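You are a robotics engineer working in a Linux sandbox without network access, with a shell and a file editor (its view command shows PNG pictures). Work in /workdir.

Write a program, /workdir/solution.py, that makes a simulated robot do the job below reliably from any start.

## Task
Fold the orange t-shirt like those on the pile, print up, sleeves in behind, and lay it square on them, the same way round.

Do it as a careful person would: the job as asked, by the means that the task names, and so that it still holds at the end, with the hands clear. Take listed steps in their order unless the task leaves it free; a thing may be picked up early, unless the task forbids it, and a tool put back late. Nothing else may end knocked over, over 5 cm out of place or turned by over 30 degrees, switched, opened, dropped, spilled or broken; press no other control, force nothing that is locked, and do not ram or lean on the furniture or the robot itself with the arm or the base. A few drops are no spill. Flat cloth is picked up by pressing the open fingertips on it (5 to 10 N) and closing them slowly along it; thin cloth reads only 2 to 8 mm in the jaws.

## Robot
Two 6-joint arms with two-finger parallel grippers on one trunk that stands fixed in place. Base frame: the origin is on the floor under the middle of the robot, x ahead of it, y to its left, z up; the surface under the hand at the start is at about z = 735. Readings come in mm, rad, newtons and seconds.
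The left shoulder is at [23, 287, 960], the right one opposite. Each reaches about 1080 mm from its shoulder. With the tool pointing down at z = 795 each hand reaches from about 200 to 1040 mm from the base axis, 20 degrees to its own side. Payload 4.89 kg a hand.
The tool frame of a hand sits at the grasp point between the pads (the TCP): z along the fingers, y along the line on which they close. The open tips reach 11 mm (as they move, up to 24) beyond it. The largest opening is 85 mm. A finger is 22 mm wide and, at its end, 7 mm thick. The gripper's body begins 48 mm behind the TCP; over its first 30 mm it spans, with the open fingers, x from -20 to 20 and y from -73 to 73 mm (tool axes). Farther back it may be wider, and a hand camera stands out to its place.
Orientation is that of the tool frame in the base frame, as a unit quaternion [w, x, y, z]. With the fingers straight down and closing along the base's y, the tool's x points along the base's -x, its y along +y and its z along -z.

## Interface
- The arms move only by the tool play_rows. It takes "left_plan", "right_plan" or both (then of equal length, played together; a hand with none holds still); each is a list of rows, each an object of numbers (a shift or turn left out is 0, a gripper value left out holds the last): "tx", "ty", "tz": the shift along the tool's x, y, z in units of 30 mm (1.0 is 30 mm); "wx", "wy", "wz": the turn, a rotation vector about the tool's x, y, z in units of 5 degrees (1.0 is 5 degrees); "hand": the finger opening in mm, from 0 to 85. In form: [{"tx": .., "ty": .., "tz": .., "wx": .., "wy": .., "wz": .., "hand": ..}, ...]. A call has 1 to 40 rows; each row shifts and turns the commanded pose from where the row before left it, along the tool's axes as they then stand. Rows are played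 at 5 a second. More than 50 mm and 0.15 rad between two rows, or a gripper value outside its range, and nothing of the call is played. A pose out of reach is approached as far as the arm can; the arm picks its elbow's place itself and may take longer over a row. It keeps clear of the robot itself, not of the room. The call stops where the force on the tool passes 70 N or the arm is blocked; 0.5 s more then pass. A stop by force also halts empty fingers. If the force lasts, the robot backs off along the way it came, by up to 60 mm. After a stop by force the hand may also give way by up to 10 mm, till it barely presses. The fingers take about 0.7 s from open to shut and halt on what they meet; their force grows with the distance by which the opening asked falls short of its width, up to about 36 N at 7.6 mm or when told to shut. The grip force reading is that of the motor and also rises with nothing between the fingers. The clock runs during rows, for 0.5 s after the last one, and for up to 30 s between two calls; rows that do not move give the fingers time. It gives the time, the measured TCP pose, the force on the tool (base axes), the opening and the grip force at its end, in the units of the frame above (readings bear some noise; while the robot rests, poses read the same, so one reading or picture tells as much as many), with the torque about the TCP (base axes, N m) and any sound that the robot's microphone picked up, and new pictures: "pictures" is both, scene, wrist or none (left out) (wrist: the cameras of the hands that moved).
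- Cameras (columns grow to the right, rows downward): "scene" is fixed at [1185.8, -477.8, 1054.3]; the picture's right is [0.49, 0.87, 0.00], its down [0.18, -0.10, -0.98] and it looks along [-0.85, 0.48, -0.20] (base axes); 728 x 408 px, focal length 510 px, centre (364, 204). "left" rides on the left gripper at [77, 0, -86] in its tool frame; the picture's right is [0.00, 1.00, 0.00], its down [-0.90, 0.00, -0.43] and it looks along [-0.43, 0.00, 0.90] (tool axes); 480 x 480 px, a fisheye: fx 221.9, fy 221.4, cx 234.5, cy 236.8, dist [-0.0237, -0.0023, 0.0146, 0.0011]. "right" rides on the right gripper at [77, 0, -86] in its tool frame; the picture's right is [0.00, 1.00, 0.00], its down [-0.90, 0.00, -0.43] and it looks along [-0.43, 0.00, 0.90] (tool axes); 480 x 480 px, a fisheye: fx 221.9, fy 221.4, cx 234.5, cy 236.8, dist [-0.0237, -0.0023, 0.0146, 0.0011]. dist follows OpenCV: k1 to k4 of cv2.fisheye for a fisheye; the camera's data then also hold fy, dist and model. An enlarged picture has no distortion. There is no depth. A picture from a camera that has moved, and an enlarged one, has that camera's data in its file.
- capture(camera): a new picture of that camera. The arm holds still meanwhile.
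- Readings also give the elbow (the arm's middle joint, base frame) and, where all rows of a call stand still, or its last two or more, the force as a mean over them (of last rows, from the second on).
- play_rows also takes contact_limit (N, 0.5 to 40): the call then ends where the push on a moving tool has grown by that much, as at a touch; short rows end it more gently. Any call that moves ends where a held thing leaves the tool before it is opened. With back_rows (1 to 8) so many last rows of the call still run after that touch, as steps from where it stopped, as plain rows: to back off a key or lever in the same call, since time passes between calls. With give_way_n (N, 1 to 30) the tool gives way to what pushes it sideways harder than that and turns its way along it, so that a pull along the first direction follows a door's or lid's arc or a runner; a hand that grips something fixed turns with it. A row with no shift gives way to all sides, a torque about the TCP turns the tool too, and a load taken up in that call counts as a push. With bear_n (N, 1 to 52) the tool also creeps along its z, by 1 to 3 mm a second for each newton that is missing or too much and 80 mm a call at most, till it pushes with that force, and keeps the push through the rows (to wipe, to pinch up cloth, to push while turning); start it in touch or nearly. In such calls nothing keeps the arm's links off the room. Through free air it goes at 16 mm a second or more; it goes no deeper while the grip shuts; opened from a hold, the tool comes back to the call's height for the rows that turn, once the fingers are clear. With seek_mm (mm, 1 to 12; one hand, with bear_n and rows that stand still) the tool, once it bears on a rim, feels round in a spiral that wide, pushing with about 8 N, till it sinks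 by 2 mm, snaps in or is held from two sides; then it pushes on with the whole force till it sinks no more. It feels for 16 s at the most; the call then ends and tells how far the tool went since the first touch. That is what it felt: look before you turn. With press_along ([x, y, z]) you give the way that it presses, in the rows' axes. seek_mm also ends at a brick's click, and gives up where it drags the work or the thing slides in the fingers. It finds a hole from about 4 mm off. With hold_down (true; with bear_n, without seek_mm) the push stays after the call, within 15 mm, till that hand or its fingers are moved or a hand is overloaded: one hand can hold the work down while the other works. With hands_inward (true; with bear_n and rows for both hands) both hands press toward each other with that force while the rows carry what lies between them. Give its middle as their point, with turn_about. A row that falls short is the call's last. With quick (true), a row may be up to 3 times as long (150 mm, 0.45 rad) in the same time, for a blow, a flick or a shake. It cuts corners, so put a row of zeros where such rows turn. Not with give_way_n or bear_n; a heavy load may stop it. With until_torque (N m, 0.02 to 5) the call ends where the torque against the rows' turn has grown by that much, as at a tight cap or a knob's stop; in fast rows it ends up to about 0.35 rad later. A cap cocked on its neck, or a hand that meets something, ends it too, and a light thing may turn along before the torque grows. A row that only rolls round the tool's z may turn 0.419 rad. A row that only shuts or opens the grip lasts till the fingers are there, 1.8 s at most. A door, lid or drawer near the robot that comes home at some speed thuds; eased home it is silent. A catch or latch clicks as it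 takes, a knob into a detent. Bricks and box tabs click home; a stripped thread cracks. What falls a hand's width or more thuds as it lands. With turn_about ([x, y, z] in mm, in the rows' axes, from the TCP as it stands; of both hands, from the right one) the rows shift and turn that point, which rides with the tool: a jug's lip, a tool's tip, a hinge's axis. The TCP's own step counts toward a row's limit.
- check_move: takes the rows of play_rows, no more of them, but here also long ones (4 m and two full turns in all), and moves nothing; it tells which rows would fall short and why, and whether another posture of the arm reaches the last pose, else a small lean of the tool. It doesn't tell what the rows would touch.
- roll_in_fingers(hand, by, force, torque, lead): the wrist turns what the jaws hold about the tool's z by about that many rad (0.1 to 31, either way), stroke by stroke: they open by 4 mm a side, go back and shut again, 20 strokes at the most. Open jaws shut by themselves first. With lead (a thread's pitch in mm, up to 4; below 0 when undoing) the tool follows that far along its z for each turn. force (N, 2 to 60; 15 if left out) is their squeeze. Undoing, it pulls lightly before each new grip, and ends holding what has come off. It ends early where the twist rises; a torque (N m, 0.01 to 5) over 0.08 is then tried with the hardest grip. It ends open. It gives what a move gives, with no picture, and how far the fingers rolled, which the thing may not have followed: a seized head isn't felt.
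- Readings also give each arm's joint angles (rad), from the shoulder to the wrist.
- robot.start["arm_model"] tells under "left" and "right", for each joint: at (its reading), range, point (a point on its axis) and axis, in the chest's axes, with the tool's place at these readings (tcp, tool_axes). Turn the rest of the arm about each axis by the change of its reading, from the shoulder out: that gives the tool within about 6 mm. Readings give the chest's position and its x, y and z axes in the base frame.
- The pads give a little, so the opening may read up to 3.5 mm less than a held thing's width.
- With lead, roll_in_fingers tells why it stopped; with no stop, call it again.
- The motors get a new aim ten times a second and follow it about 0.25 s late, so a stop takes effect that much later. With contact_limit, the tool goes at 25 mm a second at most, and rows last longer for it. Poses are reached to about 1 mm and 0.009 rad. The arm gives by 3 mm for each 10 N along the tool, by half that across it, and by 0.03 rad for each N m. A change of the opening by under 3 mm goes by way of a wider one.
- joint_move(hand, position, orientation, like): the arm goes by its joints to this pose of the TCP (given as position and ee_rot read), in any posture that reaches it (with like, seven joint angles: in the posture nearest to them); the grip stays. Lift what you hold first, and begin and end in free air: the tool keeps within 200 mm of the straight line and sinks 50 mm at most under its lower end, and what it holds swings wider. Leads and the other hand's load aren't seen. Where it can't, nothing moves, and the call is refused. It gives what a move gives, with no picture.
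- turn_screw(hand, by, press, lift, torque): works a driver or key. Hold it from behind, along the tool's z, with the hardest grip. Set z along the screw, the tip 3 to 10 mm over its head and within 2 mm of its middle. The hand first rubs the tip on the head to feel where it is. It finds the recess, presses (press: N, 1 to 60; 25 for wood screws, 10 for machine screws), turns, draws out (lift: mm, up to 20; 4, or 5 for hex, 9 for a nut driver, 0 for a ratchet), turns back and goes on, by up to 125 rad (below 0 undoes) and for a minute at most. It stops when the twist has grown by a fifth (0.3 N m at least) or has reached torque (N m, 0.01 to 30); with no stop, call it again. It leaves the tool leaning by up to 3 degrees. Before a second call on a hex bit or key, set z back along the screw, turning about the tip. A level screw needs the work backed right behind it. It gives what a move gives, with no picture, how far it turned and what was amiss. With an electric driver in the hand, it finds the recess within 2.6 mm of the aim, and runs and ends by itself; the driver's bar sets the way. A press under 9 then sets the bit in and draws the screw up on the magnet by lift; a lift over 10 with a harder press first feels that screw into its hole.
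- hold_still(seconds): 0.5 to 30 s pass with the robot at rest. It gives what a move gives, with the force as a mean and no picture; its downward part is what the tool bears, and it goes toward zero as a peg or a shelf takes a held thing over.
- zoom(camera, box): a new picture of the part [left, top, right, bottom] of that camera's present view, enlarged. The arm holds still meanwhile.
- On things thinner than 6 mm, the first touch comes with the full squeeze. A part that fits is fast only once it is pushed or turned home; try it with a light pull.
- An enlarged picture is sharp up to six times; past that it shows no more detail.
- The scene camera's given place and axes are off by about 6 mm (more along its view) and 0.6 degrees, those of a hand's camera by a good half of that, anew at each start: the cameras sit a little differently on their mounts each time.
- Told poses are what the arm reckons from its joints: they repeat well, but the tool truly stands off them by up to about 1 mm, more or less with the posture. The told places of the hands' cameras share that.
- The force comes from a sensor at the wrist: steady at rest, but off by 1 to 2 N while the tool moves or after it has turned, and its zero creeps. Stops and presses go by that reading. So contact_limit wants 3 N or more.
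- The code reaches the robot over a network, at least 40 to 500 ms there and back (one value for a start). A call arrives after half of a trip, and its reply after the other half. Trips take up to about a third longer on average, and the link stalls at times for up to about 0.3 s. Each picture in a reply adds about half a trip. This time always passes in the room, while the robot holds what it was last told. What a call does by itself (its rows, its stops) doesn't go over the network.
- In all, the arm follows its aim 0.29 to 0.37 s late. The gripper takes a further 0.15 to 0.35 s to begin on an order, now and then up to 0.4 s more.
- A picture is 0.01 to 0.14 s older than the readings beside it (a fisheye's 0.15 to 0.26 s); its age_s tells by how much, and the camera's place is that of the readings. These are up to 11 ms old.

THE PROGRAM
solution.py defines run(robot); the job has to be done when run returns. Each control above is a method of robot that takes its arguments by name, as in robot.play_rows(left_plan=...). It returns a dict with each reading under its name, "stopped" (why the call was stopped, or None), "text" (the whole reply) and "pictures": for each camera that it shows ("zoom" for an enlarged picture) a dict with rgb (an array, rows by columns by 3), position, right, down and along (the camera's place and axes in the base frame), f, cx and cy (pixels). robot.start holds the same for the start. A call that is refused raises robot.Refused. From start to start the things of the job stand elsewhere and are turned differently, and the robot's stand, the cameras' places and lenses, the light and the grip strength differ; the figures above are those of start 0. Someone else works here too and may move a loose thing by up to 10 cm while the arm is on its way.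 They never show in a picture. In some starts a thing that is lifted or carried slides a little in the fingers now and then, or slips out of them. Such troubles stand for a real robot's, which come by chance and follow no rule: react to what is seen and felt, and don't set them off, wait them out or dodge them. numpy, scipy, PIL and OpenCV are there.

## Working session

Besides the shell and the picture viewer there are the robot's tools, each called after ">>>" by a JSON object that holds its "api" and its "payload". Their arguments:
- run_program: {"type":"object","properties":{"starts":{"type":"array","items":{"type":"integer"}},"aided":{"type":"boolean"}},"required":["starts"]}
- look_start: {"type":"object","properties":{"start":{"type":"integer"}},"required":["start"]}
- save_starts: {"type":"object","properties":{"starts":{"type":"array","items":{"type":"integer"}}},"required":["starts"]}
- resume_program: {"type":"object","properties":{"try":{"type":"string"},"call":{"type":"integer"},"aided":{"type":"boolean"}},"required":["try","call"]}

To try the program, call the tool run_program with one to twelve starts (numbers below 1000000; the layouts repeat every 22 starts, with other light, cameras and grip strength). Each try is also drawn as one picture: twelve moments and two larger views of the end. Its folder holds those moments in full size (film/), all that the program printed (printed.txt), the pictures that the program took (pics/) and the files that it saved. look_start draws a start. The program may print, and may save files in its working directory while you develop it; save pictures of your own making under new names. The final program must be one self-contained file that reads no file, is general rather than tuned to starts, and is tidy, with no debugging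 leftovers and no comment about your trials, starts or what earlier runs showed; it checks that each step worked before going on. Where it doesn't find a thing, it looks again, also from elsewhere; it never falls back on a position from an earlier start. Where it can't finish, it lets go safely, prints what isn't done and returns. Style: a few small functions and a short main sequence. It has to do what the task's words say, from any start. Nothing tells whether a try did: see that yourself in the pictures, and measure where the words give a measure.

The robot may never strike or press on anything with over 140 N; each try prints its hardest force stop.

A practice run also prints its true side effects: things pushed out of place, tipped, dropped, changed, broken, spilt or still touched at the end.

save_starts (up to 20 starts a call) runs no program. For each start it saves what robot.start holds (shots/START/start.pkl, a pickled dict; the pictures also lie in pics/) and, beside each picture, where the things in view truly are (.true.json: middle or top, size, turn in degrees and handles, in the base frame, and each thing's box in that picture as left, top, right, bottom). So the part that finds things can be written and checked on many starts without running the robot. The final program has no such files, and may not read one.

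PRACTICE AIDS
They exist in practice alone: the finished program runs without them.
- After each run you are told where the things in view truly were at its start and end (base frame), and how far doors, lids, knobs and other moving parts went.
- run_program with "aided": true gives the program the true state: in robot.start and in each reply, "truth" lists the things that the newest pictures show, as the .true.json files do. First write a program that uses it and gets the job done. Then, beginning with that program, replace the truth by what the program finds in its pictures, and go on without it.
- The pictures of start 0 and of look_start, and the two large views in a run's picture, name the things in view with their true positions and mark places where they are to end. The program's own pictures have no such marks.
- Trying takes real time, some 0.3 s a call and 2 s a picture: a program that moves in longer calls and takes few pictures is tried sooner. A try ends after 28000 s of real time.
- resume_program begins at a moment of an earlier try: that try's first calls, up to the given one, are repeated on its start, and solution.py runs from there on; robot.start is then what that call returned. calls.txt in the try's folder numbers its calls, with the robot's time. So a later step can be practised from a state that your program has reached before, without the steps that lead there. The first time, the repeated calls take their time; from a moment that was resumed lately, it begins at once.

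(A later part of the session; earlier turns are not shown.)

>>> {"api": "run_program", "payload": {"starts": [198,200,201,203,205,206,208,209,210,213,217,219], "aided": true}}

```text
start 198: the program ran to its end; ended at 442 s after 172 calls; force stops 0; side effects: none; picture: runs/046_start198/film.png
truly, at the start (base frame, mm): orange t-shirt middle [796.0, -135.0, 765.0], its own corners (two of the hem, then the upper outer ends) [[747.0, -72.0, 737.0], [770.0, -151.0, 740.0], [735.0, -196.0, 736.0], [806.0, -31.0, 736.0]], the middle of its top edge [860.0, -215.0, 744.0], 17% lying open; folded orange t-shirt middle [584.0, -417.0, 766.0], turned -143.0 degrees; folded orange t-shirt middle [587.0, -427.0, 745.0], turned -145.0 degrees
truly, at the end (base frame, mm): orange t-shirt middle [578.0, -408.0, 790.0], its own corners (two of the hem, then the upper outer ends) [[655.0, -458.0, 793.0], [573.0, -523.0, 789.0], [541.0, -504.0, 792.0], [669.0, -407.0, 792.0]], the middle of its top edge [658.0, -504.0, 778.0], 28% lying open; folded orange t-shirt middle [584.0, -417.0, 766.0], turned -143.0 degrees; folded orange t-shirt middle [587.0, -427.0, 745.0], turned -145.0 degrees
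Looking again: the fingers caught no cloth
The shirt lies folded on the pile.

start 200: the program ran to its end; ended at 1298 s after 488 calls; force stops 0; side effects: none; picture: runs/046_start200/film.png
truly, at the start (base frame, mm): orange t-shirt middle [781.0, 8.0, 765.0], its own corners (two of the hem, then the upper outer ends) [[740.0, 77.0, 737.0], [752.0, -5.0, 740.0], [712.0, -45.0, 736.0], [804.0, 110.0, 736.0]], the middle of its top edge [834.0, -79.0, 744.0], 18% lying open; folded orange t-shirt middle [593.0, -234.0, 766.0], turned -120.0 degrees; folded orange t-shirt middle [609.0, -232.0, 745.0], turned -122.0 degrees
truly, at the end (base frame, mm): orange t-shirt middle [1012.0, 21.0, 743.0], its own corners (two of the hem, then the upper outer ends) [[1060.0, -247.0, 747.0], [821.0, -44.0, 737.0], [1046.0, 210.0, 757.0], [1055.0, -155.0, 751.0]], the middle of its top edge [1111.0, 107.0, 739.0], 50% lying open

start 201: the program ran to its end; ended at 1322 s after 506 calls; force stops 0; side effects: none; picture: runs/046_start201/film.png
truly, at the start (base frame, mm): orange t-shirt middle [797.0, -26.0, 765.0], its own corners (two of the hem, then the upper outer ends) [[764.0, 47.0, 737.0], [768.0, -36.0, 740.0], [723.0, -71.0, 736.0], [831.0, 73.0, 736.0]], the middle of its top edge [841.0, -119.0, 744.0], 18% lying open; folded orange t-shirt middle [645.0, -224.0, 766.0], turned -136.0 degrees; folded orange t-shirt middle [653.0, -229.0, 745.0], turned -139.0 degrees
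truly, at the end (base frame, mm): orange t-shirt middle [858.0, 27.0, 741.0], its own corners (two of the hem, then the upper outer ends) [[683.0, 263.0, 736.0], [575.0, -55.0, 746.0], [892.0, -165.0, 736.0], [1009.0, 169.0, 736.0]], the middle of its top edge [1053.0, -47.0, 737.0], 86% lying open
Starting over: the collar is not in the middle
Starting over: the shirt slipped or the hands were stopped
Starting over: an edge of the shirt is missing
Starting over: an edge of the shirt is missing

start 203: the program ran to its end; ended at 718 s after 278 calls; force stops 0; side effects: none; picture: runs/046_start203/film.png
truly, at the start (base frame, mm): orange t-shirt middle [722.0, 80.0, 765.0], its own corners (two of the hem, then the upper outer ends) [[713.0, 160.0, 737.0], [691.0, 80.0, 740.0], [638.0, 61.0, 736.0], [786.0, 164.0, 736.0]], the middle of its top edge [734.0, -21.0, 744.0], 18% lying open; folded orange t-shirt middle [521.0, -242.0, 766.0], turned -136.0 degrees; folded orange t-shirt middle [529.0, -246.0, 745.0], turned -138.0 degrees
truly, at the end (base frame, mm): orange t-shirt middle [521.0, -241.0, 789.0], its own corners (two of the hem, then the upper outer ends) [[671.0, -235.0, 768.0], [527.0, -345.0, 786.0], [548.0, -319.0, 783.0], [595.0, -260.0, 783.0]], the middle of its top edge [612.0, -332.0, 766.0], 31% lying open; folded orange t-shirt middle [521.0, -242.0, 766.0], turned -136.0 degrees; folded orange t-shirt middle [529.0, -246.0, 745.0], turned -138.0 degrees
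Starting over: the hands can't get there
The shirt lies folded on the pile.

start 205: the program ran to its end; ended at 464 s after 166 calls; force stops 0; side effects: none; picture: runs/046_start205/film.png
truly, at the start (base frame, mm): orange t-shirt middle [770.0, 67.0, 765.0], its own corners (two of the hem, then the upper outer ends) [[690.0, 76.0, 737.0], [762.0, 37.0, 740.0], [770.0, -20.0, 736.0], [702.0, 147.0, 736.0]], the middle of its top edge [871.0, 56.0, 744.0], 18% lying open; folded orange t-shirt middle [721.0, -161.0, 766.0], turned -90.0 degrees; aluminium knob middle [640.0, 520.0, 743.0], turned -90.0 degrees; folded orange t-shirt middle [730.0, -158.0, 745.0], turned -93.0 degrees; copper dome tweeter middle [715.0, 550.0, 744.0], turned -90.0 degrees; felt damper middle [715.0, 610.0, 755.0], turned -90.0 degrees
truly, at the end (base frame, mm): orange t-shirt middle [718.0, -158.0, 790.0], its own corners (two of the hem, then the upper outer ends) [[822.0, -97.0, 782.0], [820.0, -222.0, 788.0], [774.0, -241.0, 793.0], [774.0, -73.0, 792.0]], the middle of its top edge [842.0, -162.0, 774.0], 28% lying open; folded orange t-shirt middle [721.0, -161.0, 766.0], turned -90.0 degrees; folded orange t-shirt middle [730.0, -158.0, 745.0], turned -93.0 degrees
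The shirt lies folded on the pile.

start 206: the program ran to its end; ended at 87 s after 56 calls; force stops 0; side effects: none; picture: runs/046_start206/film.png
truly, at the start (base frame, mm): orange t-shirt middle [489.0, 542.0, 765.0], its own corners (two of the hem, then the upper outer ends) [[417.0, 577.0, 737.0], [473.0, 516.0, 740.0], [461.0, 460.0, 736.0], [452.0, 640.0, 736.0]], the middle of its top edge [582.0, 499.0, 744.0], 18% lying open; folded orange t-shirt middle [470.0, 191.0, 766.0], turned -72.0 degrees; folded orange t-shirt middle [479.0, 205.0, 745.0], turned -75.0 degrees
truly, at the end (base frame, mm): orange t-shirt middle [489.0, 542.0, 765.0], its own corners (two of the hem, then the upper outer ends) [[417.0, 577.0, 737.0], [473.0, 516.0, 740.0], [461.0, 460.0, 736.0], [452.0, 640.0, 736.0]], the middle of its top edge [582.0, 499.0, 744.0], 18% lying open
Starting over: there is no room to fold the shirt
Starting over: there is no room to fold the shirt
Starting over: there is no room to fold the shirt
Starting over: there is no room to fold the shirt
Starting over: there is no room to fold the shirt
Starting over: there is no room to fold the shirt
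Starting over: there is no room to fold the shirt
Starting over: there is no room to fold the shirt
Starting over: there is no room to fold the shirt
Starting over: there is no room to fold the shirt
Starting over: there is no room to fold the shirt
Starting over: there is no room to fold the shirt
Starting over: there is no room to fold the shirt
Starting over: there is no room to fold the shirt
Starting over: there is no room to fold the shirt
Starting over: there is no room to fold the shirt
Starting over: there is no room to fold the shirt
Starting over: there is no room to fold the shirt
Starting over: there is no room to fold the shirt
Starting over: there is no room to fold the shirt
Not done: the shirt is not folded neatly on the pile; too many tries went wrong

start 208: the program ran to its end; ended at 666 s after 233 calls; force stops 0; side effects: none; picture: runs/046_start208/film.png
truly, at the start (base frame, mm): orange t-shirt middle [617.0, 392.0, 765.0], its own corners (two of the hem, then the upper outer ends) [[546.0, 432.0, 737.0], [598.0, 367.0, 740.0], [584.0, 313.0, 736.0], [585.0, 492.0, 736.0]], the middle of its top edge [706.0, 344.0, 744.0], 18% lying open; folded orange t-shirt middle [517.0, 187.0, 766.0], turned -96.0 degrees; folded orange t-shirt middle [527.0, 185.0, 745.0], turned -98.0 degrees; aluminium knob middle [440.0, 870.0, 743.0], turned -90.0 degrees; copper dome tweeter middle [515.0, 900.0, 744.0], turned -90.0 degrees
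truly, at the end (base frame, mm): orange t-shirt middle [506.0, 186.0, 793.0], its own corners (two of the hem, then the upper outer ends) [[616.0, 230.0, 783.0], [601.0, 119.0, 780.0], [507.0, 109.0, 796.0], [528.0, 217.0, 797.0]], the middle of its top edge [639.0, 180.0, 776.0], 27% lying open; folded orange t-shirt middle [517.0, 187.0, 766.0], turned -96.0 degrees; folded orange t-shirt middle [527.0, 185.0, 745.0], turned -98.0 degrees
The shirt lies folded on the pile.

start 209: the program ran to its end; ended at 1170 s after 444 calls; force stops 0; side effects: none; picture: runs/046_start209/film.png
truly, at the start (base frame, mm): orange t-shirt middle [746.0, -104.0, 765.0], its own corners (two of the hem, then the upper outer ends) [[683.0, -54.0, 737.0], [724.0, -126.0, 740.0], [700.0, -177.0, 736.0], [731.0, 0.0, 736.0]], the middle of its top edge [827.0, -166.0, 744.0], 18% lying open; folded orange t-shirt middle [542.0, -403.0, 766.0], turned -125.0 degrees; folded orange t-shirt middle [559.0, -402.0, 745.0], turned -128.0 degrees
truly, at the end (base frame, mm): orange t-shirt middle [793.0, -177.0, 740.0], its own corners (two of the hem, then the upper outer ends) [[677.0, 99.0, 746.0], [1008.0, 40.0, 744.0], [963.0, -304.0, 736.0], [557.0, -270.0, 744.0]], the middle of its top edge [750.0, -386.0, 737.0], 90% lying open
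Starting over: the shirt sticks out over the pile
Starting over: the shirt sticks out over the pile

start 210: the program ran to its end; ended at 1447 s after 510 calls; force stops 0; side effects: none; picture: runs/046_start210/film.png
truly, at the start (base frame, mm): orange t-shirt middle [795.0, -36.0, 765.0], its own corners (two of the hem, then the upper outer ends) [[716.0, -23.0, 737.0], [787.0, -66.0, 740.0], [792.0, -122.0, 736.0], [732.0, 47.0, 736.0]], the middle of its top edge [896.0, -51.0, 744.0], 18% lying open; folded orange t-shirt middle [831.0, -369.0, 766.0], turned -83.0 degrees; folded orange t-shirt middle [843.0, -359.0, 745.0], turned -85.0 degrees; aluminium knob middle [640.0, 420.0, 743.0], turned -90.0 degrees; copper dome tweeter middle [715.0, 450.0, 744.0], turned -90.0 degrees; felt damper middle [715.0, 510.0, 755.0], turned -90.0 degrees
truly, at the end (base frame, mm): orange t-shirt middle [871.0, 8.0, 741.0], its own corners (two of the hem, then the upper outer ends) [[640.0, -194.0, 740.0], [606.0, 155.0, 740.0], [978.0, 185.0, 736.0], [1037.0, -147.0, 736.0]], the middle of its top edge [1080.0, 23.0, 737.0], 87% lying open
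Starting over: the shirt sticks out over the pile

start 213: the program ran to its end; ended at 366 s after 141 calls; force stops 0; side effects: none; picture: runs/046_start213/film.png
truly, at the start (base frame, mm): orange t-shirt middle [670.0, 10.0, 765.0], its own corners (two of the hem, then the upper outer ends) [[596.0, 40.0, 737.0], [656.0, -17.0, 740.0], [648.0, -73.0, 736.0], [626.0, 106.0, 736.0]], the middle of its top edge [765.0, -26.0, 744.0], 18% lying open; folded orange t-shirt middle [797.0, -209.0, 766.0], turned -105.0 degrees; aluminium knob middle [590.0, 470.0, 743.0], turned -90.0 degrees; folded orange t-shirt middle [807.0, -211.0, 745.0], turned -107.0 degrees; copper dome tweeter middle [665.0, 500.0, 744.0], turned -90.0 degrees; felt damper middle [665.0, 560.0, 755.0], turned -90.0 degrees
truly, at the end (base frame, mm): orange t-shirt middle [795.0, -211.0, 788.0], its own corners (two of the hem, then the upper outer ends) [[892.0, -227.0, 786.0], [866.0, -299.0, 784.0], [850.0, -199.0, 801.0], [857.0, -250.0, 783.0]], the middle of its top edge [918.0, -245.0, 766.0], 30% lying open; folded orange t-shirt middle [797.0, -209.0, 766.0], turned -105.0 degrees; folded orange t-shirt middle [807.0, -211.0, 745.0], turned -107.0 degrees
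The shirt lies folded on the pile.

start 217: the program ran to its end; ended at 1211 s after 510 calls; force stops 0; side effects: none; picture: runs/046_start217/film.png
truly, at the start (base frame, mm): orange t-shirt middle [800.0, -128.0, 765.0], its own corners (two of the hem, then the upper outer ends) [[747.0, -68.0, 737.0], [775.0, -146.0, 740.0], [743.0, -193.0, 736.0], [803.0, -23.0, 736.0]], the middle of its top edge [869.0, -204.0, 744.0], 18% lying open; folded orange t-shirt middle [617.0, -381.0, 766.0], turned -145.0 degrees; folded orange t-shirt middle [621.0, -390.0, 745.0], turned -148.0 degrees
truly, at the end (base frame, mm): orange t-shirt middle [844.0, -116.0, 744.0], its own corners (two of the hem, then the upper outer ends) [[617.0, -86.0, 747.0], [622.0, -44.0, 749.0], [950.0, -83.0, 747.0], [933.0, -213.0, 758.0]], the middle of its top edge [1052.0, -147.0, 737.0], 53% lying open
Starting over: the print is not in the middle
Looking again: the fingers caught no cloth
Looking again: the fingers caught no cloth
Looking again: the fingers caught no cloth
Looking again: the fingers caught no cloth

start 219: the program ran to its end; ended at 380 s after 137 calls; force stops 0; side effects: none; picture: runs/046_start219/film.png
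truly, at the start (base frame, mm): orange t-shirt middle [801.0, -36.0, 765.0], its own corners (two of the hem, then the upper outer ends) [[728.0, -2.0, 737.0], [785.0, -63.0, 740.0], [774.0, -118.0, 736.0], [763.0, 61.0, 736.0]], the middle of its top edge [894.0, -78.0, 744.0], 18% lying open; aluminium knob middle [640.0, 420.0, 743.0], turned -90.0 degrees; copper dome tweeter middle [715.0, 450.0, 744.0], turned -90.0 degrees; felt damper middle [715.0, 510.0, 755.0], turned -90.0 degrees
truly, at the end (base frame, mm): orange t-shirt middle [835.0, -328.0, 789.0], its own corners (two of the hem, then the upper outer ends) [[914.0, -227.0, 787.0], [964.0, -364.0, 786.0], [874.0, -297.0, 781.0], [842.0, -233.0, 793.0]], the middle of its top edge [949.0, -280.0, 778.0], 29% lying open; folded orange t-shirt middle [842.0, -327.0, 766.0], turned -66.0 degrees; folded orange t-shirt middle [850.0, -317.0, 745.0], turned -69.0 degrees
The shirt lies folded on the pile.
```

```bash
cd /workdir && cp -r src /tmp/src046 && cat src/a_base.py src/b_arms.py src/c_vision.py src/d_room.py
```

```text
"""Fold the crumpled t-shirt like those on the pile and lay it square on them.

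Lengths are in mm and angles in rad, in the base frame.
"""
from collections import namedtuple
from itertools import accumulate, islice, permutations, product, takewhile

import cv2
import numpy as np
from scipy import ndimage, optimize
from scipy.spatial import distance
from scipy.spatial.transform import Rotation, Slerp

TABLE = 735.0
UP = np.array([0.0, 0.0, 1.0])
DEG = np.pi / 180


class Setback(Exception):
    """A step did not work out; the shirt has to be spread out anew."""


class Miss(Setback):
    """Something was not found or not caught; the step can be tried again."""


# ---------------------------------------------------------------- geometry

def norm(v):
    return np.linalg.norm(v, axis=-1)


def unit(v):
    return v / (norm(v)[..., None] + 1e-9)


def dot(a, b):
    return (a * b).sum(-1)


def wrap(angle):
    return (angle + np.pi) % (2 * np.pi) - np.pi


def heading(v):
    return np.arctan2(v[..., 1], v[..., 0])


def toward(angle):
    return np.stack([np.cos(angle), np.sin(angle)], -1)


def at(xy, z):
    """Points of the plane, put at the height z."""
    xy = np.asarray(xy, float)
    return np.stack(np.broadcast_arrays(xy[..., 0], xy[..., 1], z), -1)


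def turn(vector):
    vector = np.asarray(vector, float)
    return Rotation.from_rotvec(vector.reshape(-1, 3)).as_matrix().reshape(vector.shape + (3,))


def placed(points, pose):
    """Points of a flat thing's own frame on the table; pose is (x, y, heading)."""
    points = np.asarray(points, float)
    return pose[:2] + points[..., :1] * toward(pose[2]) + points[..., 1:] * toward(pose[2] + np.pi / 2)


def relative(points, pose):
    return (points - pose[:2]) @ np.column_stack([toward(pose[2]), toward(pose[2] + np.pi / 2)])


# ---------------------------------------------------------------- arm model

HANDS = ("left", "right")
MIRROR = {"left": np.array([1.0, -1.0, 1.0]), "right": np.ones(3)}
SHOULDER = np.array([60.0, -420.0, 960.0])
UPPER_ARM, FOREARM, WRIST_SIDE, WRIST_OUT, TOOL = 425.0, 392.0, 134.0, 100.0, 242.0
FINGERTIP = 24.0
JOINT_LOW = np.array([-1.5, -1.2, 0.27, -0.9, 0.45, -2.9])
JOINT_HIGH = np.array([1.7, 1.9, 2.62, 4.6, 2.7, 2.9])
CAMERA = np.array([77.0, 0.0, -86.0])
PARKED = np.array([-0.7, -0.25, 1.6, 1.35, np.pi / 2, 0.0])
HAND_BALLS = np.array([[0, 0, -285], [0, 0, -242], [0, 0, -190], [0, 0, -140], [0, 0, -95],
                       [0, 36, -50], [0, -36, -50], [84, 0, -98]])
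BALL_RADII = np.array([65, 65, 70, 58, 58, 58, 48, 48, 48, 52, 52, 52, 55, 52, 45, 48, 48, 32, 32, 28])


def joints_for(hand, tcp, axes):
    """Joint angles that put the tool at these poses; the elbow comes out straight where it can't."""
    z, x = axes[..., 2] * MIRROR[hand], axes[..., 0] * MIRROR[hand]
    wrist = tcp * MIRROR[hand] - TOOL * z - SHOULDER
    q0 = heading(wrist) - np.arcsin(np.minimum(1, WRIST_SIDE / norm(wrist[..., :2])))
    ahead, side = at(toward(q0), 0), at(toward(q0 + np.pi / 2), 0)
    link = unit(np.cross(z, side))
    wrist = wrist - WRIST_OUT * link
    out, high = dot(wrist, ahead), wrist[..., 2]
    q2 = np.arccos(np.clip((out**2 + high**2 - UPPER_ARM**2 - FOREARM**2) / (2 * UPPER_ARM * FOREARM), -1, 1))
    q1 = np.arctan2(out, high) - np.arctan2(FOREARM * np.sin(q2), UPPER_ARM + FOREARM * np.cos(q2))
    q3 = wrap(q1 + q2 + np.arctan2(link[..., 2], dot(link, ahead)) - 1.8) + 1.8
    q4 = np.arccos(np.clip(dot(z, side), -1, 1))
    q5 = np.arctan2(dot(np.cross(x, link), z), -dot(link, x))
    return np.stack([q0, q1, q2, q3, q4, q5], -1)


def in_range(q, leeway=0):
    return ((q > JOINT_LOW - leeway) & (q < JOINT_HIGH + leeway)).all(-1)


def homeward(hand, xy):
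    return (SHOULDER * MIRROR[hand])[:2] - xy


def arm_at(hand, q):
    """For joint angles q: the TCP, the tool's axes, and the middles of balls that cover the arm."""
    q0, q1, q2, q3, q4, q5 = np.moveaxis(q, -1, 0)[..., None]
    ahead = at(toward(q0[..., 0]), 0)
    side = np.cross(UP, ahead)
    elbow = SHOULDER + UPPER_ARM * (np.sin(q1) * ahead + np.cos(q1) * UP)
    fore = FOREARM * (np.sin(q1 + q2) * ahead + np.cos(q1 + q2) * UP)
    link = np.cos(q3 - q1 - q2) * ahead + np.sin(q3 - q1 - q2) * UP
    z = np.cos(q4) * side + np.sin(q4) * np.cross(side, link)
    x = -np.cos(q5) * link - np.sin(q5) * np.cross(z, link)
    wrist = elbow + fore + WRIST_SIDE * side
    arm = [elbow + 40 * side, elbow + 150 * side, *np.linspace(SHOULDER, elbow, 5)[:4] + 138 * side,
           *np.linspace(elbow, elbow + fore, 5)[1:], wrist - 30 * link, wrist + 30 * link]
    tcp, x, z = (v * MIRROR[hand] for v in (wrist + WRIST_OUT * link + TOOL * z, x, z))
    axes = np.stack([x, np.cross(z, x), z], -1)
    on_hand = tcp[..., None, :] + HAND_BALLS @ np.swapaxes(axes, -1, -2)
    return tcp, axes, np.concatenate([np.stack(arm, -2) * MIRROR[hand], on_hand], -2)


def raised(hand, q, height):
    """The joint angles at which the hand, lifted as straight up as can be, is so high over the table."""
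    tcp, axes, balls = arm_at(hand, q)
    rise = max(0, TABLE + height - min(tcp[2], balls[-len(HAND_BALLS):, 2].min() - 50))
    options = joints_for(hand, tcp + at(np.outer(np.arange(0, 250, 10), unit(homeward(hand, tcp[:2]))), rise), axes)
    return np.clip(options[(options[:, 2] > JOINT_LOW[2]).argmax()], JOINT_LOW, JOINT_HIGH)


def route(hand, start, goal, height):
    """Joint angles, a row apart, that take a hand up to the height, over and down."""
    corners = [start, raised(hand, start, height), raised(hand, goal, height), goal]
    angles = [start]
    for leg in zip(corners, corners[1:]):
        tcps, axes, _ = arm_at(hand, np.linspace(*leg, 11))
        rows = max(norm(np.diff(tcps, axis=0)).max() / 4.5, norm(np.diff(axes, axis=0)).max() / 0.0115)
        angles += list(np.linspace(*leg, int(rows + 0.99) + 1)[1:])
    return np.array(angles)


def gap_between(balls, others):
    squares = dot(balls, balls)[..., None] + dot(others, others)[..., None, :] - 2 * balls @ np.swapaxes(others, -1, -2)
    return (np.sqrt(abs(squares)) - BALL_RADII - BALL_RADII[:, None]).min((-1, -2))


# ---------------------------------------------------------------- moving

def rows_along(start, tcps, axes, counts):
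    """Rows that lead from the pose start through the given poses, so many for each."""
    rows = []
    here, facing = start
    for goal, goal_axes, count in zip(tcps, axes, counts):
        spin = Rotation.from_matrix(facing.T @ goal_axes).as_rotvec() / count
        for _ in range(count):
            step = np.r_[facing.T @ (goal - here) / count / 30, spin / (5 * DEG)]
            rows.append(dict(zip(("tx", "ty", "tz", "wx", "wy", "wz"), step.tolist())))
            facing = facing @ turn(spin)
        here = goal
    return rows


class Arms:
    """The robot's two arms, their newest readings and the room in which they move."""

    def __init__(self, robot):
        self.robot = robot
        self.state = robot.start
        self.room = None
        self.misses = 0

    def pose(self, hand):
        axes = Rotation.from_quat(np.roll(self.state[hand + "_ee_rot"], -1)).as_matrix()
        return np.array(self.state[hand + "_position"]), axes

    def joints(self, hand):
        return np.delete(self.state[hand + "_joint angles"], 2)

    def push(self, hand):
        return self.state[hand + "_ft_force"][2]

    def holds(self, hand):
        return 0.3 < self.state[hand + "_width"] < 25

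    def picture(self, hand):
        return self.robot.capture(camera=hand)["pictures"][hand]

    def play(self, rows, **options):
        """Play rows for one hand or both; tell whether they ran to their end."""
        for first in range(0, max(map(len, rows.values())), 40):
            plans = {hand + "_plan": plan[first:first + 40] for hand, plan in rows.items()}
            self.state = self.robot.play_rows(**plans, **options)
            if self.state["stopped"] or "out of reach" in self.state["text"]:
                return False
        return True

    def move(self, paths, speed=240, opening=None, **options):
        """Lead each hand through its (TCPs, axes), in step with the other; set the opening in the last second."""
        counts = 1
        for hand, (tcps, axes) in paths.items():
            here, facing = self.pose(hand)
            spins = Rotation.from_matrix(np.swapaxes([facing, *axes[:-1]], 1, 2) @ axes).magnitude()
            shifts = norm(np.diff([here, *tcps], axis=0))
            counts = np.maximum(counts, np.ceil(np.maximum(shifts * 5 / speed, spins / 0.147)).astype(int))
        rows = {hand: rows_along(self.pose(hand), *path, counts) for hand, path in paths.items()}
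        if opening is not None:
            for plan in rows.values():
                plan[-5:][0]["hand"] = opening
        return self.play(rows, **options)

    def shift(self, shifts, **options):
        """Move each hand by its vector without turning it."""
        return self.move({hand: ([self.pose(hand)[0] + by], [self.pose(hand)[1]]) for hand, by in shifts.items()},
                         **options)

    def routes(self, goals):
        """Paths on which the empty hands get to these joint angles, clear of each other and the room."""
        def risk(gaps):
            return (np.clip(5 - gaps / 10, 0, None)**4).sum()

        routes, options = [], []
        for hand in HANDS:
            poses = [arm_at(hand, route(hand, self.joints(hand), goals.get(hand, PARKED), height))
                     for height in ((120, 220, 330) if self.room else (330,))]
            routes.append([(risk(self.room.clearance(pose[2])) if self.room else 0, *pose) for pose in poses])
        for pair, head_start in product(product(*routes), (0, 4, -4, 10, -10, 20, -20, 40, -40)):
            waits = max(head_start, 0), max(-head_start, 0)
            rows = np.arange(max(wait + len(one[1]) for wait, one in zip(waits, pair)))
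            left, right = ([part[np.clip(rows - wait, 0, len(part) - 1)] for part in one[1:]]
                           for wait, one in zip(waits, pair))
            options.append((len(rows) + sum(map(first, pair)) + risk(gap_between(left[2], right[2])),
                            {"left": left[:2], "right": right[:2]}))
        return min(options, key=first)[1]

    def edge_apart(self):
        """Take each hand a step to where its arm has more room."""
        steps = np.array(list(product((-40, 0, 40), (-40, 0, 40), (0, 40))))
        for hand, other in permutations(HANDS):
            here, axes = self.pose(hand)
            q = joints_for(hand, here + steps, axes)
            balls = arm_at(hand, q)[2]
            gaps = gap_between(balls, arm_at(other, self.joints(other))[2])
            if self.room:
                gaps = np.minimum(gaps, 4 * self.room.clearance(balls))
            self.shift({hand: steps[(gaps + 100 * in_range(q)).argmax()]})

    def travel(self, goals):
        """Take the open hands to these joint angles; an arm without a goal is parked."""
        for _ in range(3):
            if self.move(self.routes(goals), opening=85):
                return
            self.edge_apart()
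        raise Miss("an arm was stopped on its way")

    def set_fingers(self, hands, opening):
        return self.play({hand: [{"hand": opening}] for hand in hands})


# ---------------------------------------------------------------- seeing

CELL = 2.5
CORNER = np.array([150.0, -850.0])
GROUND = CORNER + CELL * np.moveaxis(np.mgrid[:460, :820], 0, -1)


def colours_at(picture, points):
    """The colours that a hand camera shows at a grid of points; black where it can't see."""
    x, y, z = ((points - picture["position"]) @ np.array(picture[axis]) for axis in ("right", "down", "along"))
    radius = np.hypot(x, y) + 1e-9
    angle = np.arctan2(radius, z)
    bent = angle * np.polyval([*picture["dist"][::-1], 1], angle**2) / radius
    u, v = picture["f"] * bent * x, picture["fy"] * bent * y
    seen = (angle < 1.05) & ((v < 22) | ((abs(u) < 50) & (v < 110)))
    colours = cv2.remap(cv2.GaussianBlur(picture["rgb"], (0, 0), 0.7), np.float32(u + picture["cx"]),
                        np.float32(v + picture["cy"]), cv2.INTER_LINEAR)
    return np.moveaxis(np.float32(colours) * seen[..., None], -1, 0)


def is_orange(colours):
    r, g, b = colours + 3
    return (r > 25) & (g < 0.76 * r) & (b < 0.64 * r) & (g - b < 0.56 * (r - b)) & (g - b > 0.1 * (r - b))


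def is_table(colours):
    r, g, b = colours
    return (g > 20) & (g > 1.1 * r + 2) & (g > b)


def value_at(grid, xy, cell=CELL):
    """A map of the table, read at these points."""
    index = np.moveaxis((np.asarray(xy) - CORNER) / cell, -1, 0)
    return ndimage.map_coordinates(grid, index.reshape(2, -1), order=1, mode="nearest").reshape(index.shape[1:])


def depth_in(mask):
    """How far each cell lies inside the mask; below zero outside."""
    inside, outside = (cv2.distanceTransform(np.uint8(m), cv2.DIST_L2, 0) for m in (mask, ~mask))
    return np.where(mask, inside - 0.5, 0.5 - outside) * CELL


def largest(mask):
    labels, count = ndimage.label(mask)
    return labels == 1 + np.bincount(labels.ravel())[1:].argmax() if count else mask


def trace(corners, step=12):
    """Points along the line through these corners."""
    corners = np.asarray(corners, float)
    lengths = np.r_[0, np.cumsum(norm(np.diff(corners, axis=0)))]
    marks = np.linspace(0, lengths[-1], int(lengths[-1] / step) + 2)
    return np.column_stack([np.interp(marks, lengths, column) for column in corners.T])


def rectangle(size):
    return trace(np.array([[1, 1], [1, -1], [-1, -1], [-1, 1], [1, 1]]) * size / 2)


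def refine(outline, depth, pose):
    """The pose near the given one at which the outline lies best on the border of a depth map."""
    return optimize.least_squares(lambda p: value_at(depth, placed(outline, p)), pose,
                                  loss="cauchy", f_scale=5, x_scale=[1, 1, 0.005]).x


def locate(outline, depth):
    """The best pose for an outline whose origin lies in the cloth, and its mean misfit."""
    def misfit(points):
        return np.minimum(abs(value_at(depth, points)), 20).mean(-1)

    spots = GROUND[::4, ::4][depth[::4, ::4] >= min(30, depth[::4, ::4].max())]
    angles = np.arange(0, 360, 6) * DEG
    scores = np.array([misfit(spots[:, None] + placed(outline, np.r_[0, 0, angle])) for angle in angles])
    poses = [refine(outline, depth, np.r_[spots[scores[i].argmin()], angles[i]]) for i in scores.min(1).argsort()[:6]]
    best = min(poses, key=lambda pose: misfit(placed(outline, pose)))
    return best, misfit(placed(outline, best))


def cloth_in(picture, height):
    """Maps of the cloth and of the print on it, for cloth that lies so high over the table."""
    colours = colours_at(picture, at(GROUND, TABLE + height))
    orange = is_orange(colours)
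    cloth = ndimage.binary_opening(ndimage.binary_fill_holes(orange) & ~is_table(colours), iterations=2)
    whiteness = (colours[2] + 3) / (colours[0] + 3)
    plain = np.median(whiteness[orange]) if orange.any() else 0
    return cloth, ndimage.binary_erosion(cloth, iterations=5) & (whiteness > plain + 0.4 * (1 - plain))


def shows_neckline(picture, collar, height):
    """Whether the round seam of the front neckline lies about this pose, which is midway between its ends."""
    arcs = np.multiply.outer([51, 56, 61], toward(np.linspace(125, 235, 21) * DEG)).reshape(-1, 2)
    points = placed(np.mgrid[-20:21:2, -22:23:2].reshape(2, -1).T[:, None] + arcs, collar)
    inner, seam, outer = np.split(np.log(colours_at(picture, at(points, TABLE + height)).sum(0) + 1), 3, axis=1)
    return np.percentile(np.minimum(inner, outer) - seam, 30, axis=1).max() > 0.011


# ---------------------------------------------------------------- the table and what stands on it

FOLDED = np.array([226.0, 200.0])
PILE_HEIGHT = 41.0
VOXEL = 10.0


def find_pile(cloth, ink):
    """The pose of the pile, heading for its collars, and how badly its outline fits."""
    depth = depth_in(cloth)
    pose, _ = locate(rectangle(FOLDED), depth)
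    marks = relative(GROUND[ink], pose)
    marks = marks[norm(marks) < 100]
    if len(marks) < 100:
        return pose, np.inf
    pose[2] += np.round(heading(-marks.mean(0)) / (np.pi / 2)) * np.pi / 2
    pose = refine(rectangle(FOLDED), depth, pose)
    return pose, np.median(abs(value_at(depth, placed(rectangle(FOLDED), pose))))


class Room:
    """Where the table is free, and how far everything is from the other things on it."""

    def __init__(self, pictures):
        views = [colours_at(picture, at(GROUND, TABLE)) for picture in pictures]
        seen = sum(view.any(0) for view in views)
        bare = sum(map(is_table, views)) >= np.clip(seen / 2, 1, 2)
        bare = largest(ndimage.binary_opening(bare, iterations=2))
        hull = cv2.convexHull(np.int32(np.argwhere(bare)[:, ::-1]))
        self.table = depth_in(cv2.fillConvexPoly(np.zeros(bare.shape, np.uint8), hull, 1) > 0)
        orange = ndimage.binary_fill_holes(sum(map(is_orange, views)) > seen / 2)
        labels, count = ndimage.label(depth_in(orange) > 30)
        areas = np.bincount(labels.ravel()) * CELL**2
        self.cloth = depth_in((labels > 0) & (areas[labels] > 9000)) > -30
        things = ndimage.binary_opening(~bare & (self.table > 25) & (depth_in(self.cloth) < -45))
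        self.free = np.minimum(self.table, -depth_in(things))
        self.heights = self.heights_of(depth_in(things)[::4, ::4] > -15, pictures)
        self.space = self.space_over(self.heights)
        self.pile = self.off_pile = self.open = self.places = self.handed = None

    @staticmethod
    def heights_of(things, pictures):
        """A thing ends where the table shows behind it."""
        levels = np.arange(40, 330, VOXEL)
        points = at(GROUND[::4, ::4][things][:, None], TABLE + levels)
        empty = np.any([is_table(colours_at(picture, points)) for picture in pictures], 0)
        heights = np.zeros(things.shape)
        heights[things] = np.where(empty, levels, levels[-1]).min(1)
        return ndimage.maximum_filter(heights, 3) * things

    @staticmethod
    def space_over(heights):
        return ndimage.distance_transform_edt(np.arange(0, 560, VOXEL) > heights[..., None]) * VOXEL

    def set_pile(self, pose):
        if self.pile is None or norm((pose - self.pile)[:2]) > 15:
            self.places = None
        self.pile = pose
        self.off_pile = (abs(relative(GROUND, pose)) - FOLDED / 2 - 12).max(-1)
        self.open = np.minimum(self.free, self.off_pile)
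        self.space = self.space_over(np.maximum(self.heights, PILE_HEIGHT * (self.off_pile[::4, ::4] < 0)))

    def beside_pile(self, picture, points):
        """Which points of the table a picture shows clear of the pile."""
        eye = picture["position"]
        over = points + (eye[:2] - points) * PILE_HEIGHT / (eye[2] - TABLE)
        return np.minimum(value_at(self.off_pile, points), value_at(self.off_pile, over)) > 3

    def clearance(self, balls):
        """How far an arm stays from the table and the things on it."""
        index = np.rint((balls - [*CORNER, TABLE]) / VOXEL).astype(int)
        index = np.clip(index, 0, np.array(self.space.shape) - 1)
        return (self.space[tuple(np.moveaxis(index, -1, 0))] - BALL_RADII).min(-1)
```

```bash
cd /workdir && cat src/e_plan.py src/f_act.py
```

```text
# ---------------------------------------------------------------- planning how the hands go

# A way is a hand's stops, from the pinch to where it lets go.
# A stop is the place of the shut fingertips (x, y, height), the heading of the held edge's outward normal,
# the hand's lean toward that side, and the play that heading and lean are allowed.
Path = namedtuple("Path", "way cost tcps axes balls")
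PINCH_PLAY = 0.55

# One way or two that are gone together, what speaks against them, and the pose at which they leave the shirt.
Option = namedtuple("Option", "cost ways outcome")

# How far from the edge the fingers shut, how wide they open for it, and how thick the cloth lies there.
Grip = namedtuple("Grip", "bite opening thickness")
THIN, THICK = Grip(27, 36, 4), Grip(27, 44, 12)

SIDE, TILT, SLANT, SWIVEL = np.array(list(product(
    (1, -1), *(DEG * np.r_[0, steps, -np.array(steps)] for steps in
               ([15, 28, 40, 52, 68, 85], [15, 30, 50, 70, 86], [14, 30, 60]))))).T
TILTED = turn(-(SIDE * TILT)[:, None] * [1, 0, 0]) @ turn(SIDE[:, None] * np.pi / 2 * UP) @ np.diag([1, -1, -1])
SLANTED = turn(SLANT[:, None] * [0, 1, 0]) @ TILTED
SWIVELLED = turn(SWIVEL[:, None] * UP)


def crowding(gap, least, ample):
    return np.where(gap < least, np.inf, np.clip((ample - gap) / (ample - least), 0, 1)**2)


def postures(room, hand, stop):
    """The ways to hold a hand at a stop: their numbers, costs, joint angles, TCPs, axes and balls."""
    yaw, lean, play = stop[3:]
    pinching = play == PINCH_PLAY
    cost = 0.6 * (SLANT**2 + SWIVEL**2) / play**2 + (1.5 if pinching else 0.02) * TILT**2
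    fine = np.hypot(SLANT, SWIVEL) <= play
    picks = np.flatnonzero(fine & (SLANT == 0) & (abs(TILT) < 1) if pinching else fine)
    axes = turn(yaw * UP) @ SWIVELLED[picks] @ turn([0, lean, 0]) @ SLANTED[picks]
    tcps = stop[:3] + TABLE * UP - FINGERTIP * axes[..., 2]
    q = joints_for(hand, tcps, axes)
    fine = in_range(q) & (not pinching or in_range(joints_for(hand, tcps + at(14 * toward(yaw), 10), axes)))
    picks, q = picks[fine], q[fine]
    tcps, axes, balls = arm_at(hand, q)
    cost = cost[picks] + crowding(room.clearance(balls), 6, 30) + 0.4 * crowding(q[:, 2], 0.2, 0.7)
    if pinching and stop[2] == 0:
        cost += 3 * crowding(value_at(room.open, stop[:2] + np.outer([-5, 40], toward(yaw))).min(), -6, 30)
    best = cost.argsort()[:min(240, np.isfinite(cost).sum())]
    return picks[best], cost[best], q[best], tcps[best], axes[best], balls[best]


def chains(way, layers, other_arm):
    """Paths through the postures of a way beside the other arm's balls, one for each pinch, the easiest first.

    A hand that tilts or swivels away from how it pinched twists the cloth.
    """
    links = []
    for i, (picks, cost, q, _, _, balls) in enumerate(layers):
        cost = cost + crowding(gap_between(balls, other_arm[i]), 18, 70)
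        if i == 0:
            pinches, costs = picks, cost
        else:
            jumps = distance.cdist(q, layers[i - 1][2])
            twists = (TILT[picks, None] - TILT[pinches])**2 + (SWIVEL[picks, None] - SWIVEL[pinches])**2
            steps = np.where((SIDE[picks, None] == SIDE[pinches]) & (jumps < 1.6),
                             costs + 0.1 * jumps**2 + 1.5 * twists / way[i, 5]**4, np.inf)
            links.append(steps.argmin(1))
            pinches, costs = pinches[links[-1]], cost + steps.min(1)
        if not np.isfinite(costs).any():
            return
    while costs.min() < np.inf:
        chain = [costs.argmin()]
        for link in links[::-1]:
            chain.insert(0, link[chain[0]])
        yield Path(way, costs.min(), *(np.array([layer[k][i] for layer, i in zip(layers, chain)]) for k in (3, 4, 5)))
        used = pinches[chain[-1]]
        costs[(TILT[pinches] == TILT[used]) & (SIDE[pinches] == SIDE[used])] = np.inf


def teamwork(room, hands, ways):
    """Paths by hand on which these hands can go these ways together."""
    layers = [[postures(room, hand, stop) for stop in way] for hand, way in zip(hands, ways)]
    for (hand, way, own), *others in permutations(zip(hands, ways, layers)):
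        parked = arm_at(HANDS[hand == "left"], PARKED)[2]
        for path in islice(chains(way, own, [parked] * len(way)), 10):
            if not others:
                yield {hand: path}
            for other, *course in others:
                for beside in islice(chains(*course, path.balls), 1):
                    yield {hand: path, other: beside}


def all_clear(room, paths):
    """Whether the arms keep off each other and the room between the stops, too."""
    arms = []
    for hand, path in paths.items():
        stops = np.arange(len(path.way))
        marks = np.linspace(0, stops[-1], 5 * len(stops))
        axes = Slerp(stops, Rotation.from_matrix(path.axes))(marks).as_matrix()
        q = joints_for(hand, np.column_stack([np.interp(marks, stops, column) for column in path.tcps.T]), axes)
        arms.append(arm_at(hand, q)[2])
        if not in_range(q, 0.12).all() or room.clearance(arms[-1]).min() < 0:
            return False
    return len(arms) < 2 or gap_between(*arms).min() > 14


def total(costs):
    """The sum of costs; those after an infinite one are not worked out."""
    result = 0
    for result in accumulate(costs):
        if result == np.inf:
            break
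    return result


def reaches(room, hand, way):
    """Whether a hand gets to where its way begins, goes farthest and ends."""
    far = norm(homeward(hand, way[:, :2]))
    return far.max() < 1110 and all(len(postures(room, hand, way[i])[0]) for i in (0, far.argmax(), -1))


def plans(room, options, enough=4):
    """The first few options that the hands can manage, as (cost, paths, outcome), the easiest first."""
    found = []
    for option in islice(options, 500):
        for hands in permutations(HANDS, len(option.ways)):
            if option.cost < np.inf and all(reaches(room, *pair) for pair in zip(hands, option.ways)):
                rated = [(option.cost + sum(path.cost for path in paths.values()), paths, option.outcome)
                         for paths in teamwork(room, hands, option.ways)]
                found += islice((plan for plan in sorted(rated, key=first) if all_clear(room, plan[1])), 1)
        if len(found) >= enough:
            break
    return sorted(found, key=first)


def effort(room, options):
    """The cost of the first option that the hands can manage."""
    return min(map(first, plans(room, options, 1)), default=np.inf)


def first(items):
    return items[0]


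def sites(room, left_half, jobs, margin, spacing=40):
    """Poses at which a shape lies on open table, with their costs, the most promising first.

    Each job lists the points that one hand is going to have to reach, and those for the other hand.
    """
    footprint = np.concatenate([trace([point, point * [1, -1]], 90) for point in trace(left_half, 25)])
    spots = GROUND[::8, ::8][room.open[::8, ::8] > 0]
    poses, costs = [], []
    for angle in np.arange(0, 360, 6) * DEG:
        points = spots[:, None, None, None] + placed(jobs, np.r_[0, 0, angle])
        far = [crowding(1070 - norm(homeward(hand, points)).max(-1), 0, 300) for hand in HANDS]
        cost = (far[0] + far[1][..., ::-1]).min(-1).sum(-1)
        near = spots[cost < np.inf]
        spare = value_at(room.open, near[:, None] + placed(footprint, np.r_[0, 0, angle])).min(-1)
        costs.append(3 * crowding(spare, margin, margin + 60) + 2 * cost[cost < np.inf])
        poses.append(at(near, angle))
    poses, costs = np.concatenate(poses), np.concatenate(costs)
    while costs.min(initial=np.inf) < np.inf:
        pose = poses[costs.argmin()]
        yield costs.min(), pose
        costs[np.maximum(norm(poses[:, :2] - pose[:2]), 200 * abs(wrap(poses[:, 2] - pose[2]))) < spacing] = np.inf


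# ---------------------------------------------------------------- ways for the cloth

# A hold is where the fingertips shut on the cloth (x, y) and the heading of the outward normal of the edge there.

def within(pose, x, y=0.0, turned=0.0):
    """A pose that is given in another's frame."""
    return np.r_[placed([x, y], pose), pose[2] + turned]


def way_from(hold, stops=(), level=0):
    return np.array([[*hold[:2], level, hold[2], 0, PINCH_PLAY], *stops])


def folding(hold, crease, height, lean, play, pull=0):
    """The way that turns cloth over a crease, which heads for the hold; the shirt may first be pulled that way."""
    x, y = relative(hold[:2], crease)
    skew = wrap(hold[2] - crease[2])
    stops = [[*placed([x + share * pull, y], crease), 60, hold[2], 0, play] for share in (0.2, 1) if pull]
    for share in np.linspace(0, 1, 7)[1:]:
        cos, sin = toward(share * np.pi)
        stops.append([*placed([0.9 * pull + x * cos, y], crease), 0.8 * x * sin + height * share,
                      crease[2] + skew * cos, -lean * share, play])
    return way_from(hold, stops)


def laying(holds, source, goal, flip, descent, widen=1.0, level=0):
    """The ways that hang the cloth from the holds and trail it down, so that the frame source comes to lie at goal.

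    Both frames lie between the hands and head away from the cloth.
    descent lists how far before the goal and how high the hands go, with their lean and play.
    """
    sense = -1 if flip else 1
    top = within(goal, -descent[0][0])[:2]
    rise, play = descent[0][1], descent[0][3]
    risen = source[:2] + min(0.4, 0.4 * rise / (norm(top - source[:2]) + 1)) * (top - source[:2])
    shortest = wrap(goal[2] + np.pi * flip - source[2])
    for spin in [shortest] + [shortest - 2 * np.pi * np.sign(shortest)] * int(abs(shortest) > 2.4):
        course = [(np.r_[(source[:2] + risen) / 2, source[2]], level + 0.28 * rise, 0, 0.7 * play),
                  (np.r_[risen, source[2]], 0.7 * rise, 0, play)]
        for share in np.linspace(0, 1, int(max(abs(spin) / 0.6, norm(top - risen) / 220)) + 2)[1:]:
            course.append((np.r_[risen + share * (top - risen), source[2] + share * spin], rise + 35,
                           share * descent[0][2], play))
        course += [(np.r_[within(goal, -before)[:2], source[2] + spin], *rest) for before, *rest in descent]
        yield [way_from(hold, [[*placed(relative(hold[:2], source) * widen, pose), height,
                                hold[2] + pose[2] - source[2], sense * lean, loose]
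                               for pose, height, lean, loose in course], level) for hold in holds]


def trailing(drop, play, drag=35):
    """The descent that lays cloth out which hangs so far down, and draws its far end so far over the table."""
    return [(drop + drag, drop, 0, 1.75), (drop / 2 + min(drag, 15), drop / 2, 0.2, play),
            (22, 50, 0.4, play), (0, 15, 0.4, play)]


def dragging(holds, source, poses, lean):
    """The ways that slide the cloth over the table, so that the frame source passes through these poses."""
    return [way_from(hold, [[*placed(relative(hold[:2], source), pose), 22, hold[2] + pose[2] - source[2], lean, 1]
                            for pose in poses]) for hold in holds]


def span(holds):
    return norm((holds[0] - holds[1])[:2])


def between(left, right):
    """The frame midway between two holds."""
    return np.r_[(left + right)[:2] / 2, heading(left - right) - np.pi / 2]


# ---------------------------------------------------------------- looking

SURVEY = np.array([[-0.9, 0.05, 1.05, 1.1, 1.571, 0], [-0.35, 0.55, 0.6, 1.0, 1.571, 0],
                   [0.2, 0.0, 1.1, 1.1, 1.571, 0], [-0.2, -0.35, 1.4, 1.15, 1.571, 0]])


def view(arms, spot, height):
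    """A picture of a spot on the table, from as nearly above it as a camera gets."""
    for back, hand in product(range(0, 900, 40), sorted(HANDS, key=lambda hand: norm(homeward(hand, spot)))):
        home = unit(homeward(hand, spot))
        x, z = unit(at(height * home, -back)), unit(at(-back * home, -height))
        axes = np.column_stack([x, np.cross(z, x), z])
        q = joints_for(hand, at(spot + back * home, TABLE + height) - axes @ CAMERA, axes)
        if in_range(q):
            arms.travel({hand: q})
            return arms.picture(hand)
    raise Setback("no camera gets there")


def survey(arms):
    """Look over the whole table, find the pile and tell roughly where the shirt lies."""
    pictures = []
    for q in SURVEY + [0.07 * arms.misses, 0, 0, 0, 0, 0]:
        arms.travel(dict.fromkeys(HANDS, q))
        pictures += [arms.picture(hand) for hand in HANDS]
    room = arms.room = Room(pictures)
    if not room.cloth.any():
        raise Miss("no shirts are in sight")
    middle = GROUND[room.cloth].mean(0)
    cloth, ink = cloth_in(min(pictures, key=lambda picture: norm(picture["position"][:2] - middle)), 34)
    look_at_pile(arms, find_pile(cloth & (depth_in(room.cloth) > -40), ink)[0][:2])
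    loose = room.cloth & (room.off_pile > 20)
    return at(GROUND[loose].mean(0) if loose.any() else middle, 0)


def look_at_pile(arms, spot):
    for height in (370, 480, 420):
        cloth, ink = cloth_in(view(arms, spot, height), 34)
        pose, misfit = find_pile(cloth & (norm(GROUND - spot) < 300), ink)
        if misfit < 6:
            return arms.room.set_pile(pose)
        if misfit < np.inf:
            spot = pose[:2]
    raise Miss("the pile is not to be made out")


def look_at_shirt(arms, pose, height, thickness):
    """The shirt, which is expected at about this pose; None if it lies nowhere beside the pile."""
    room, spot, shirt = arms.room, pose[:2], None
    for _ in range(3):
        picture = view(arms, spot, height)
        colours = colours_at(picture, at(GROUND, TABLE + thickness))
        if is_table(colours)[room.off_pile < -30].mean() > 0.03:
            look_at_pile(arms, room.pile[:2])
        cloth, ink = cloth_in(picture, thickness)
        cloth &= room.beside_pile(picture, GROUND) & (room.free > -40)
        cloth = largest(ndimage.binary_opening(cloth, iterations=3))
        if cloth.sum() * CELL**2 < 9000:
            spot, height = (spot + GROUND[(room.open > 0) & (norm(GROUND) < 1100)].mean(0)) / 2, 580
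            continue
        shirt = Shirt(pose, depth_in(cloth), (ink & cloth).sum() * CELL**2 > 400, picture)
        if colours.any(0)[ndimage.binary_dilation(cloth, iterations=2)].all():
            break
        spot, height = np.array(cv2.minEnclosingCircle(np.float32(GROUND[cloth]))[0]), height + 40
    return shirt


def check_stack(arms):
    """Make sure that the shirt lies square on the pile, with print and collar in the middle."""
    pile = arms.room.pile
    picture = view(arms, pile[:2], 400)
    cloth, ink = cloth_in(picture, 55)
    cloth = largest(cloth & (norm(GROUND - pile[:2]) < 300))
    points, marks = relative(GROUND[cloth], pile), relative(GROUND[ink & cloth], pile)
    if len(marks) * CELL**2 < 2500 or (abs(marks.mean(0) - [-24, 0]) > [22, 16]).any():
        raise Setback("the print is not in the middle")
    if (abs(points) > FOLDED / 2 + 27).any() or abs(points - marks.mean(0))[:, 1].max() > FOLDED[1] / 2 + 27:
        raise Setback("the shirt sticks out over the pile")
    if not shows_neckline(picture, within(pile, 114), 62):
        raise Setback("the collar is not in the middle")


# ---------------------------------------------------------------- handling the cloth

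PRESS = 7.0


def drift(room, picture, depth, spot, height):
    """How far the cloth's edge near a spot lies from where the map has it."""
    near = GROUND[norm(GROUND - spot) < 55]
    colours = colours_at(picture, at(near[None], TABLE + height))[:, 0]
    orange, table = is_orange(colours) & room.beside_pile(picture, near), is_table(colours)
    shifts = np.mgrid[-24:25:2, -24:25:2].reshape(2, -1).T
    expected = value_at(np.float32(depth > 0), near - shifts[:, None])
    misfit = (expected * table + (1 - expected) * orange).mean(1) + 0.002 * norm(shifts)
    if misfit.min() > 0.25:
        raise Miss("the shirt is no longer where it was")
    return shifts[misfit.argmin()]


def pinch(arms, paths, shirt, grip):
    """Press the open fingertips down astride the edge and close them; the inner one keeps its place on the cloth."""
    follow = grip.opening / 2 - 4
    arms.travel({hand: joints_for(hand, path.tcps[0] + 55 * UP, path.axes[0]) for hand, path in paths.items()})
    landing, outward = {}, {}
    for hand, path in paths.items():
        stop, axes = path.way[0], path.axes[0]
        outward[hand] = at(unit(axes[:2, 1] * dot(axes[:2, 1], toward(stop[3]))), 0)
        edge = stop[:2] + grip.bite * toward(stop[3])
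        off = drift(arms.room, arms.picture(hand), shirt.depth, edge, grip.thickness) if stop[2] == 0 else (0, 0)
        landing[hand] = path.tcps[0] + at(off, 11 * abs(axes[2, 0])) + follow * outward[hand]
    rest = {hand: arms.push(hand) for hand in paths}
    arms.shift({hand: landing[hand] + 22 * UP - arms.pose(hand)[0] for hand in paths}, speed=60, opening=grip.opening)
    arms.shift(dict.fromkeys(paths, (0.75 * grip.thickness - 25) * UP), contact_limit=12)
    for _ in range(12):
        pushes = {hand: arms.push(hand) - rest[hand] for hand in paths}
        if all(abs(push - PRESS) < 3 for push in pushes.values()):
            break
        arms.shift({hand: 0.4 * (push - PRESS) * UP for hand, push in pushes.items()})
    rows = {}
    for hand in paths:
        here, axes = arms.pose(hand)
        shut = here - follow * outward[hand]
        rows[hand] = rows_along((here, axes), [shut, shut, shut + 10 * UP], [axes] * 3, [5, 3, 1])
        for row, width in zip(rows[hand], np.linspace(0.8 * grip.opening, 0, 5)):
            row["hand"] = float(width)
    arms.play(rows)
    if not all(map(arms.holds, paths)):
        raise Miss("the fingers caught no cloth")


def lead(arms, paths, speed):
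    """Take the hands along their paths, going on from the next stop where an arm falls short; tell if they arrived."""
    stop = 1
    for _ in range(3):
        if arms.move({hand: (path.tcps[stop:], path.axes[stop:]) for hand, path in paths.items()}, speed=speed):
            return True
        gaps = sum(norm(path.tcps[stop:] - arms.pose(hand)[0]) for hand, path in paths.items())
        if arms.state["stopped"] or gaps.argmin() == len(gaps) - 1:
            return gaps[-1] < 40
        stop += 1 + gaps.argmin()
    return False


def perform(arms, shirt, choices, grip=THIN, speed=220):
    """Pinch the shirt, lead it along the easiest of the plans and let go; tell where it should now lie."""
    if not choices:
        raise Setback("the hands can't get there")
    _, paths, outcome = choices[2 * arms.misses % len(choices)]
    try:
        pinch(arms, paths, shirt, grip)
        if not lead(arms, paths, speed) or not all(map(arms.holds, paths)):
            raise Setback("the shirt slipped or the hands were stopped")
    finally:
        let_go(arms, paths)
    return outcome


def let_go(arms, hands):
    """Open the fingers and draw them out of the cloth; what they still hold high up is lowered first."""
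    middle = np.mean([arms.pose(hand)[0] for hand in hands], 0)
    holding = {hand: arms.pose(hand)[0] for hand in hands if arms.holds(hand) and middle[2] > TABLE + 150}
    if holding:
        arms.shift({hand: at((middle - here)[:2] * 0.4, TABLE + 130 - here[2]) for hand, here in holding.items()})
    arms.set_fingers(hands, 38)
    arms.shift({hand: 8 * UP - 45 * arms.pose(hand)[1][:, 2] for hand in hands})
```

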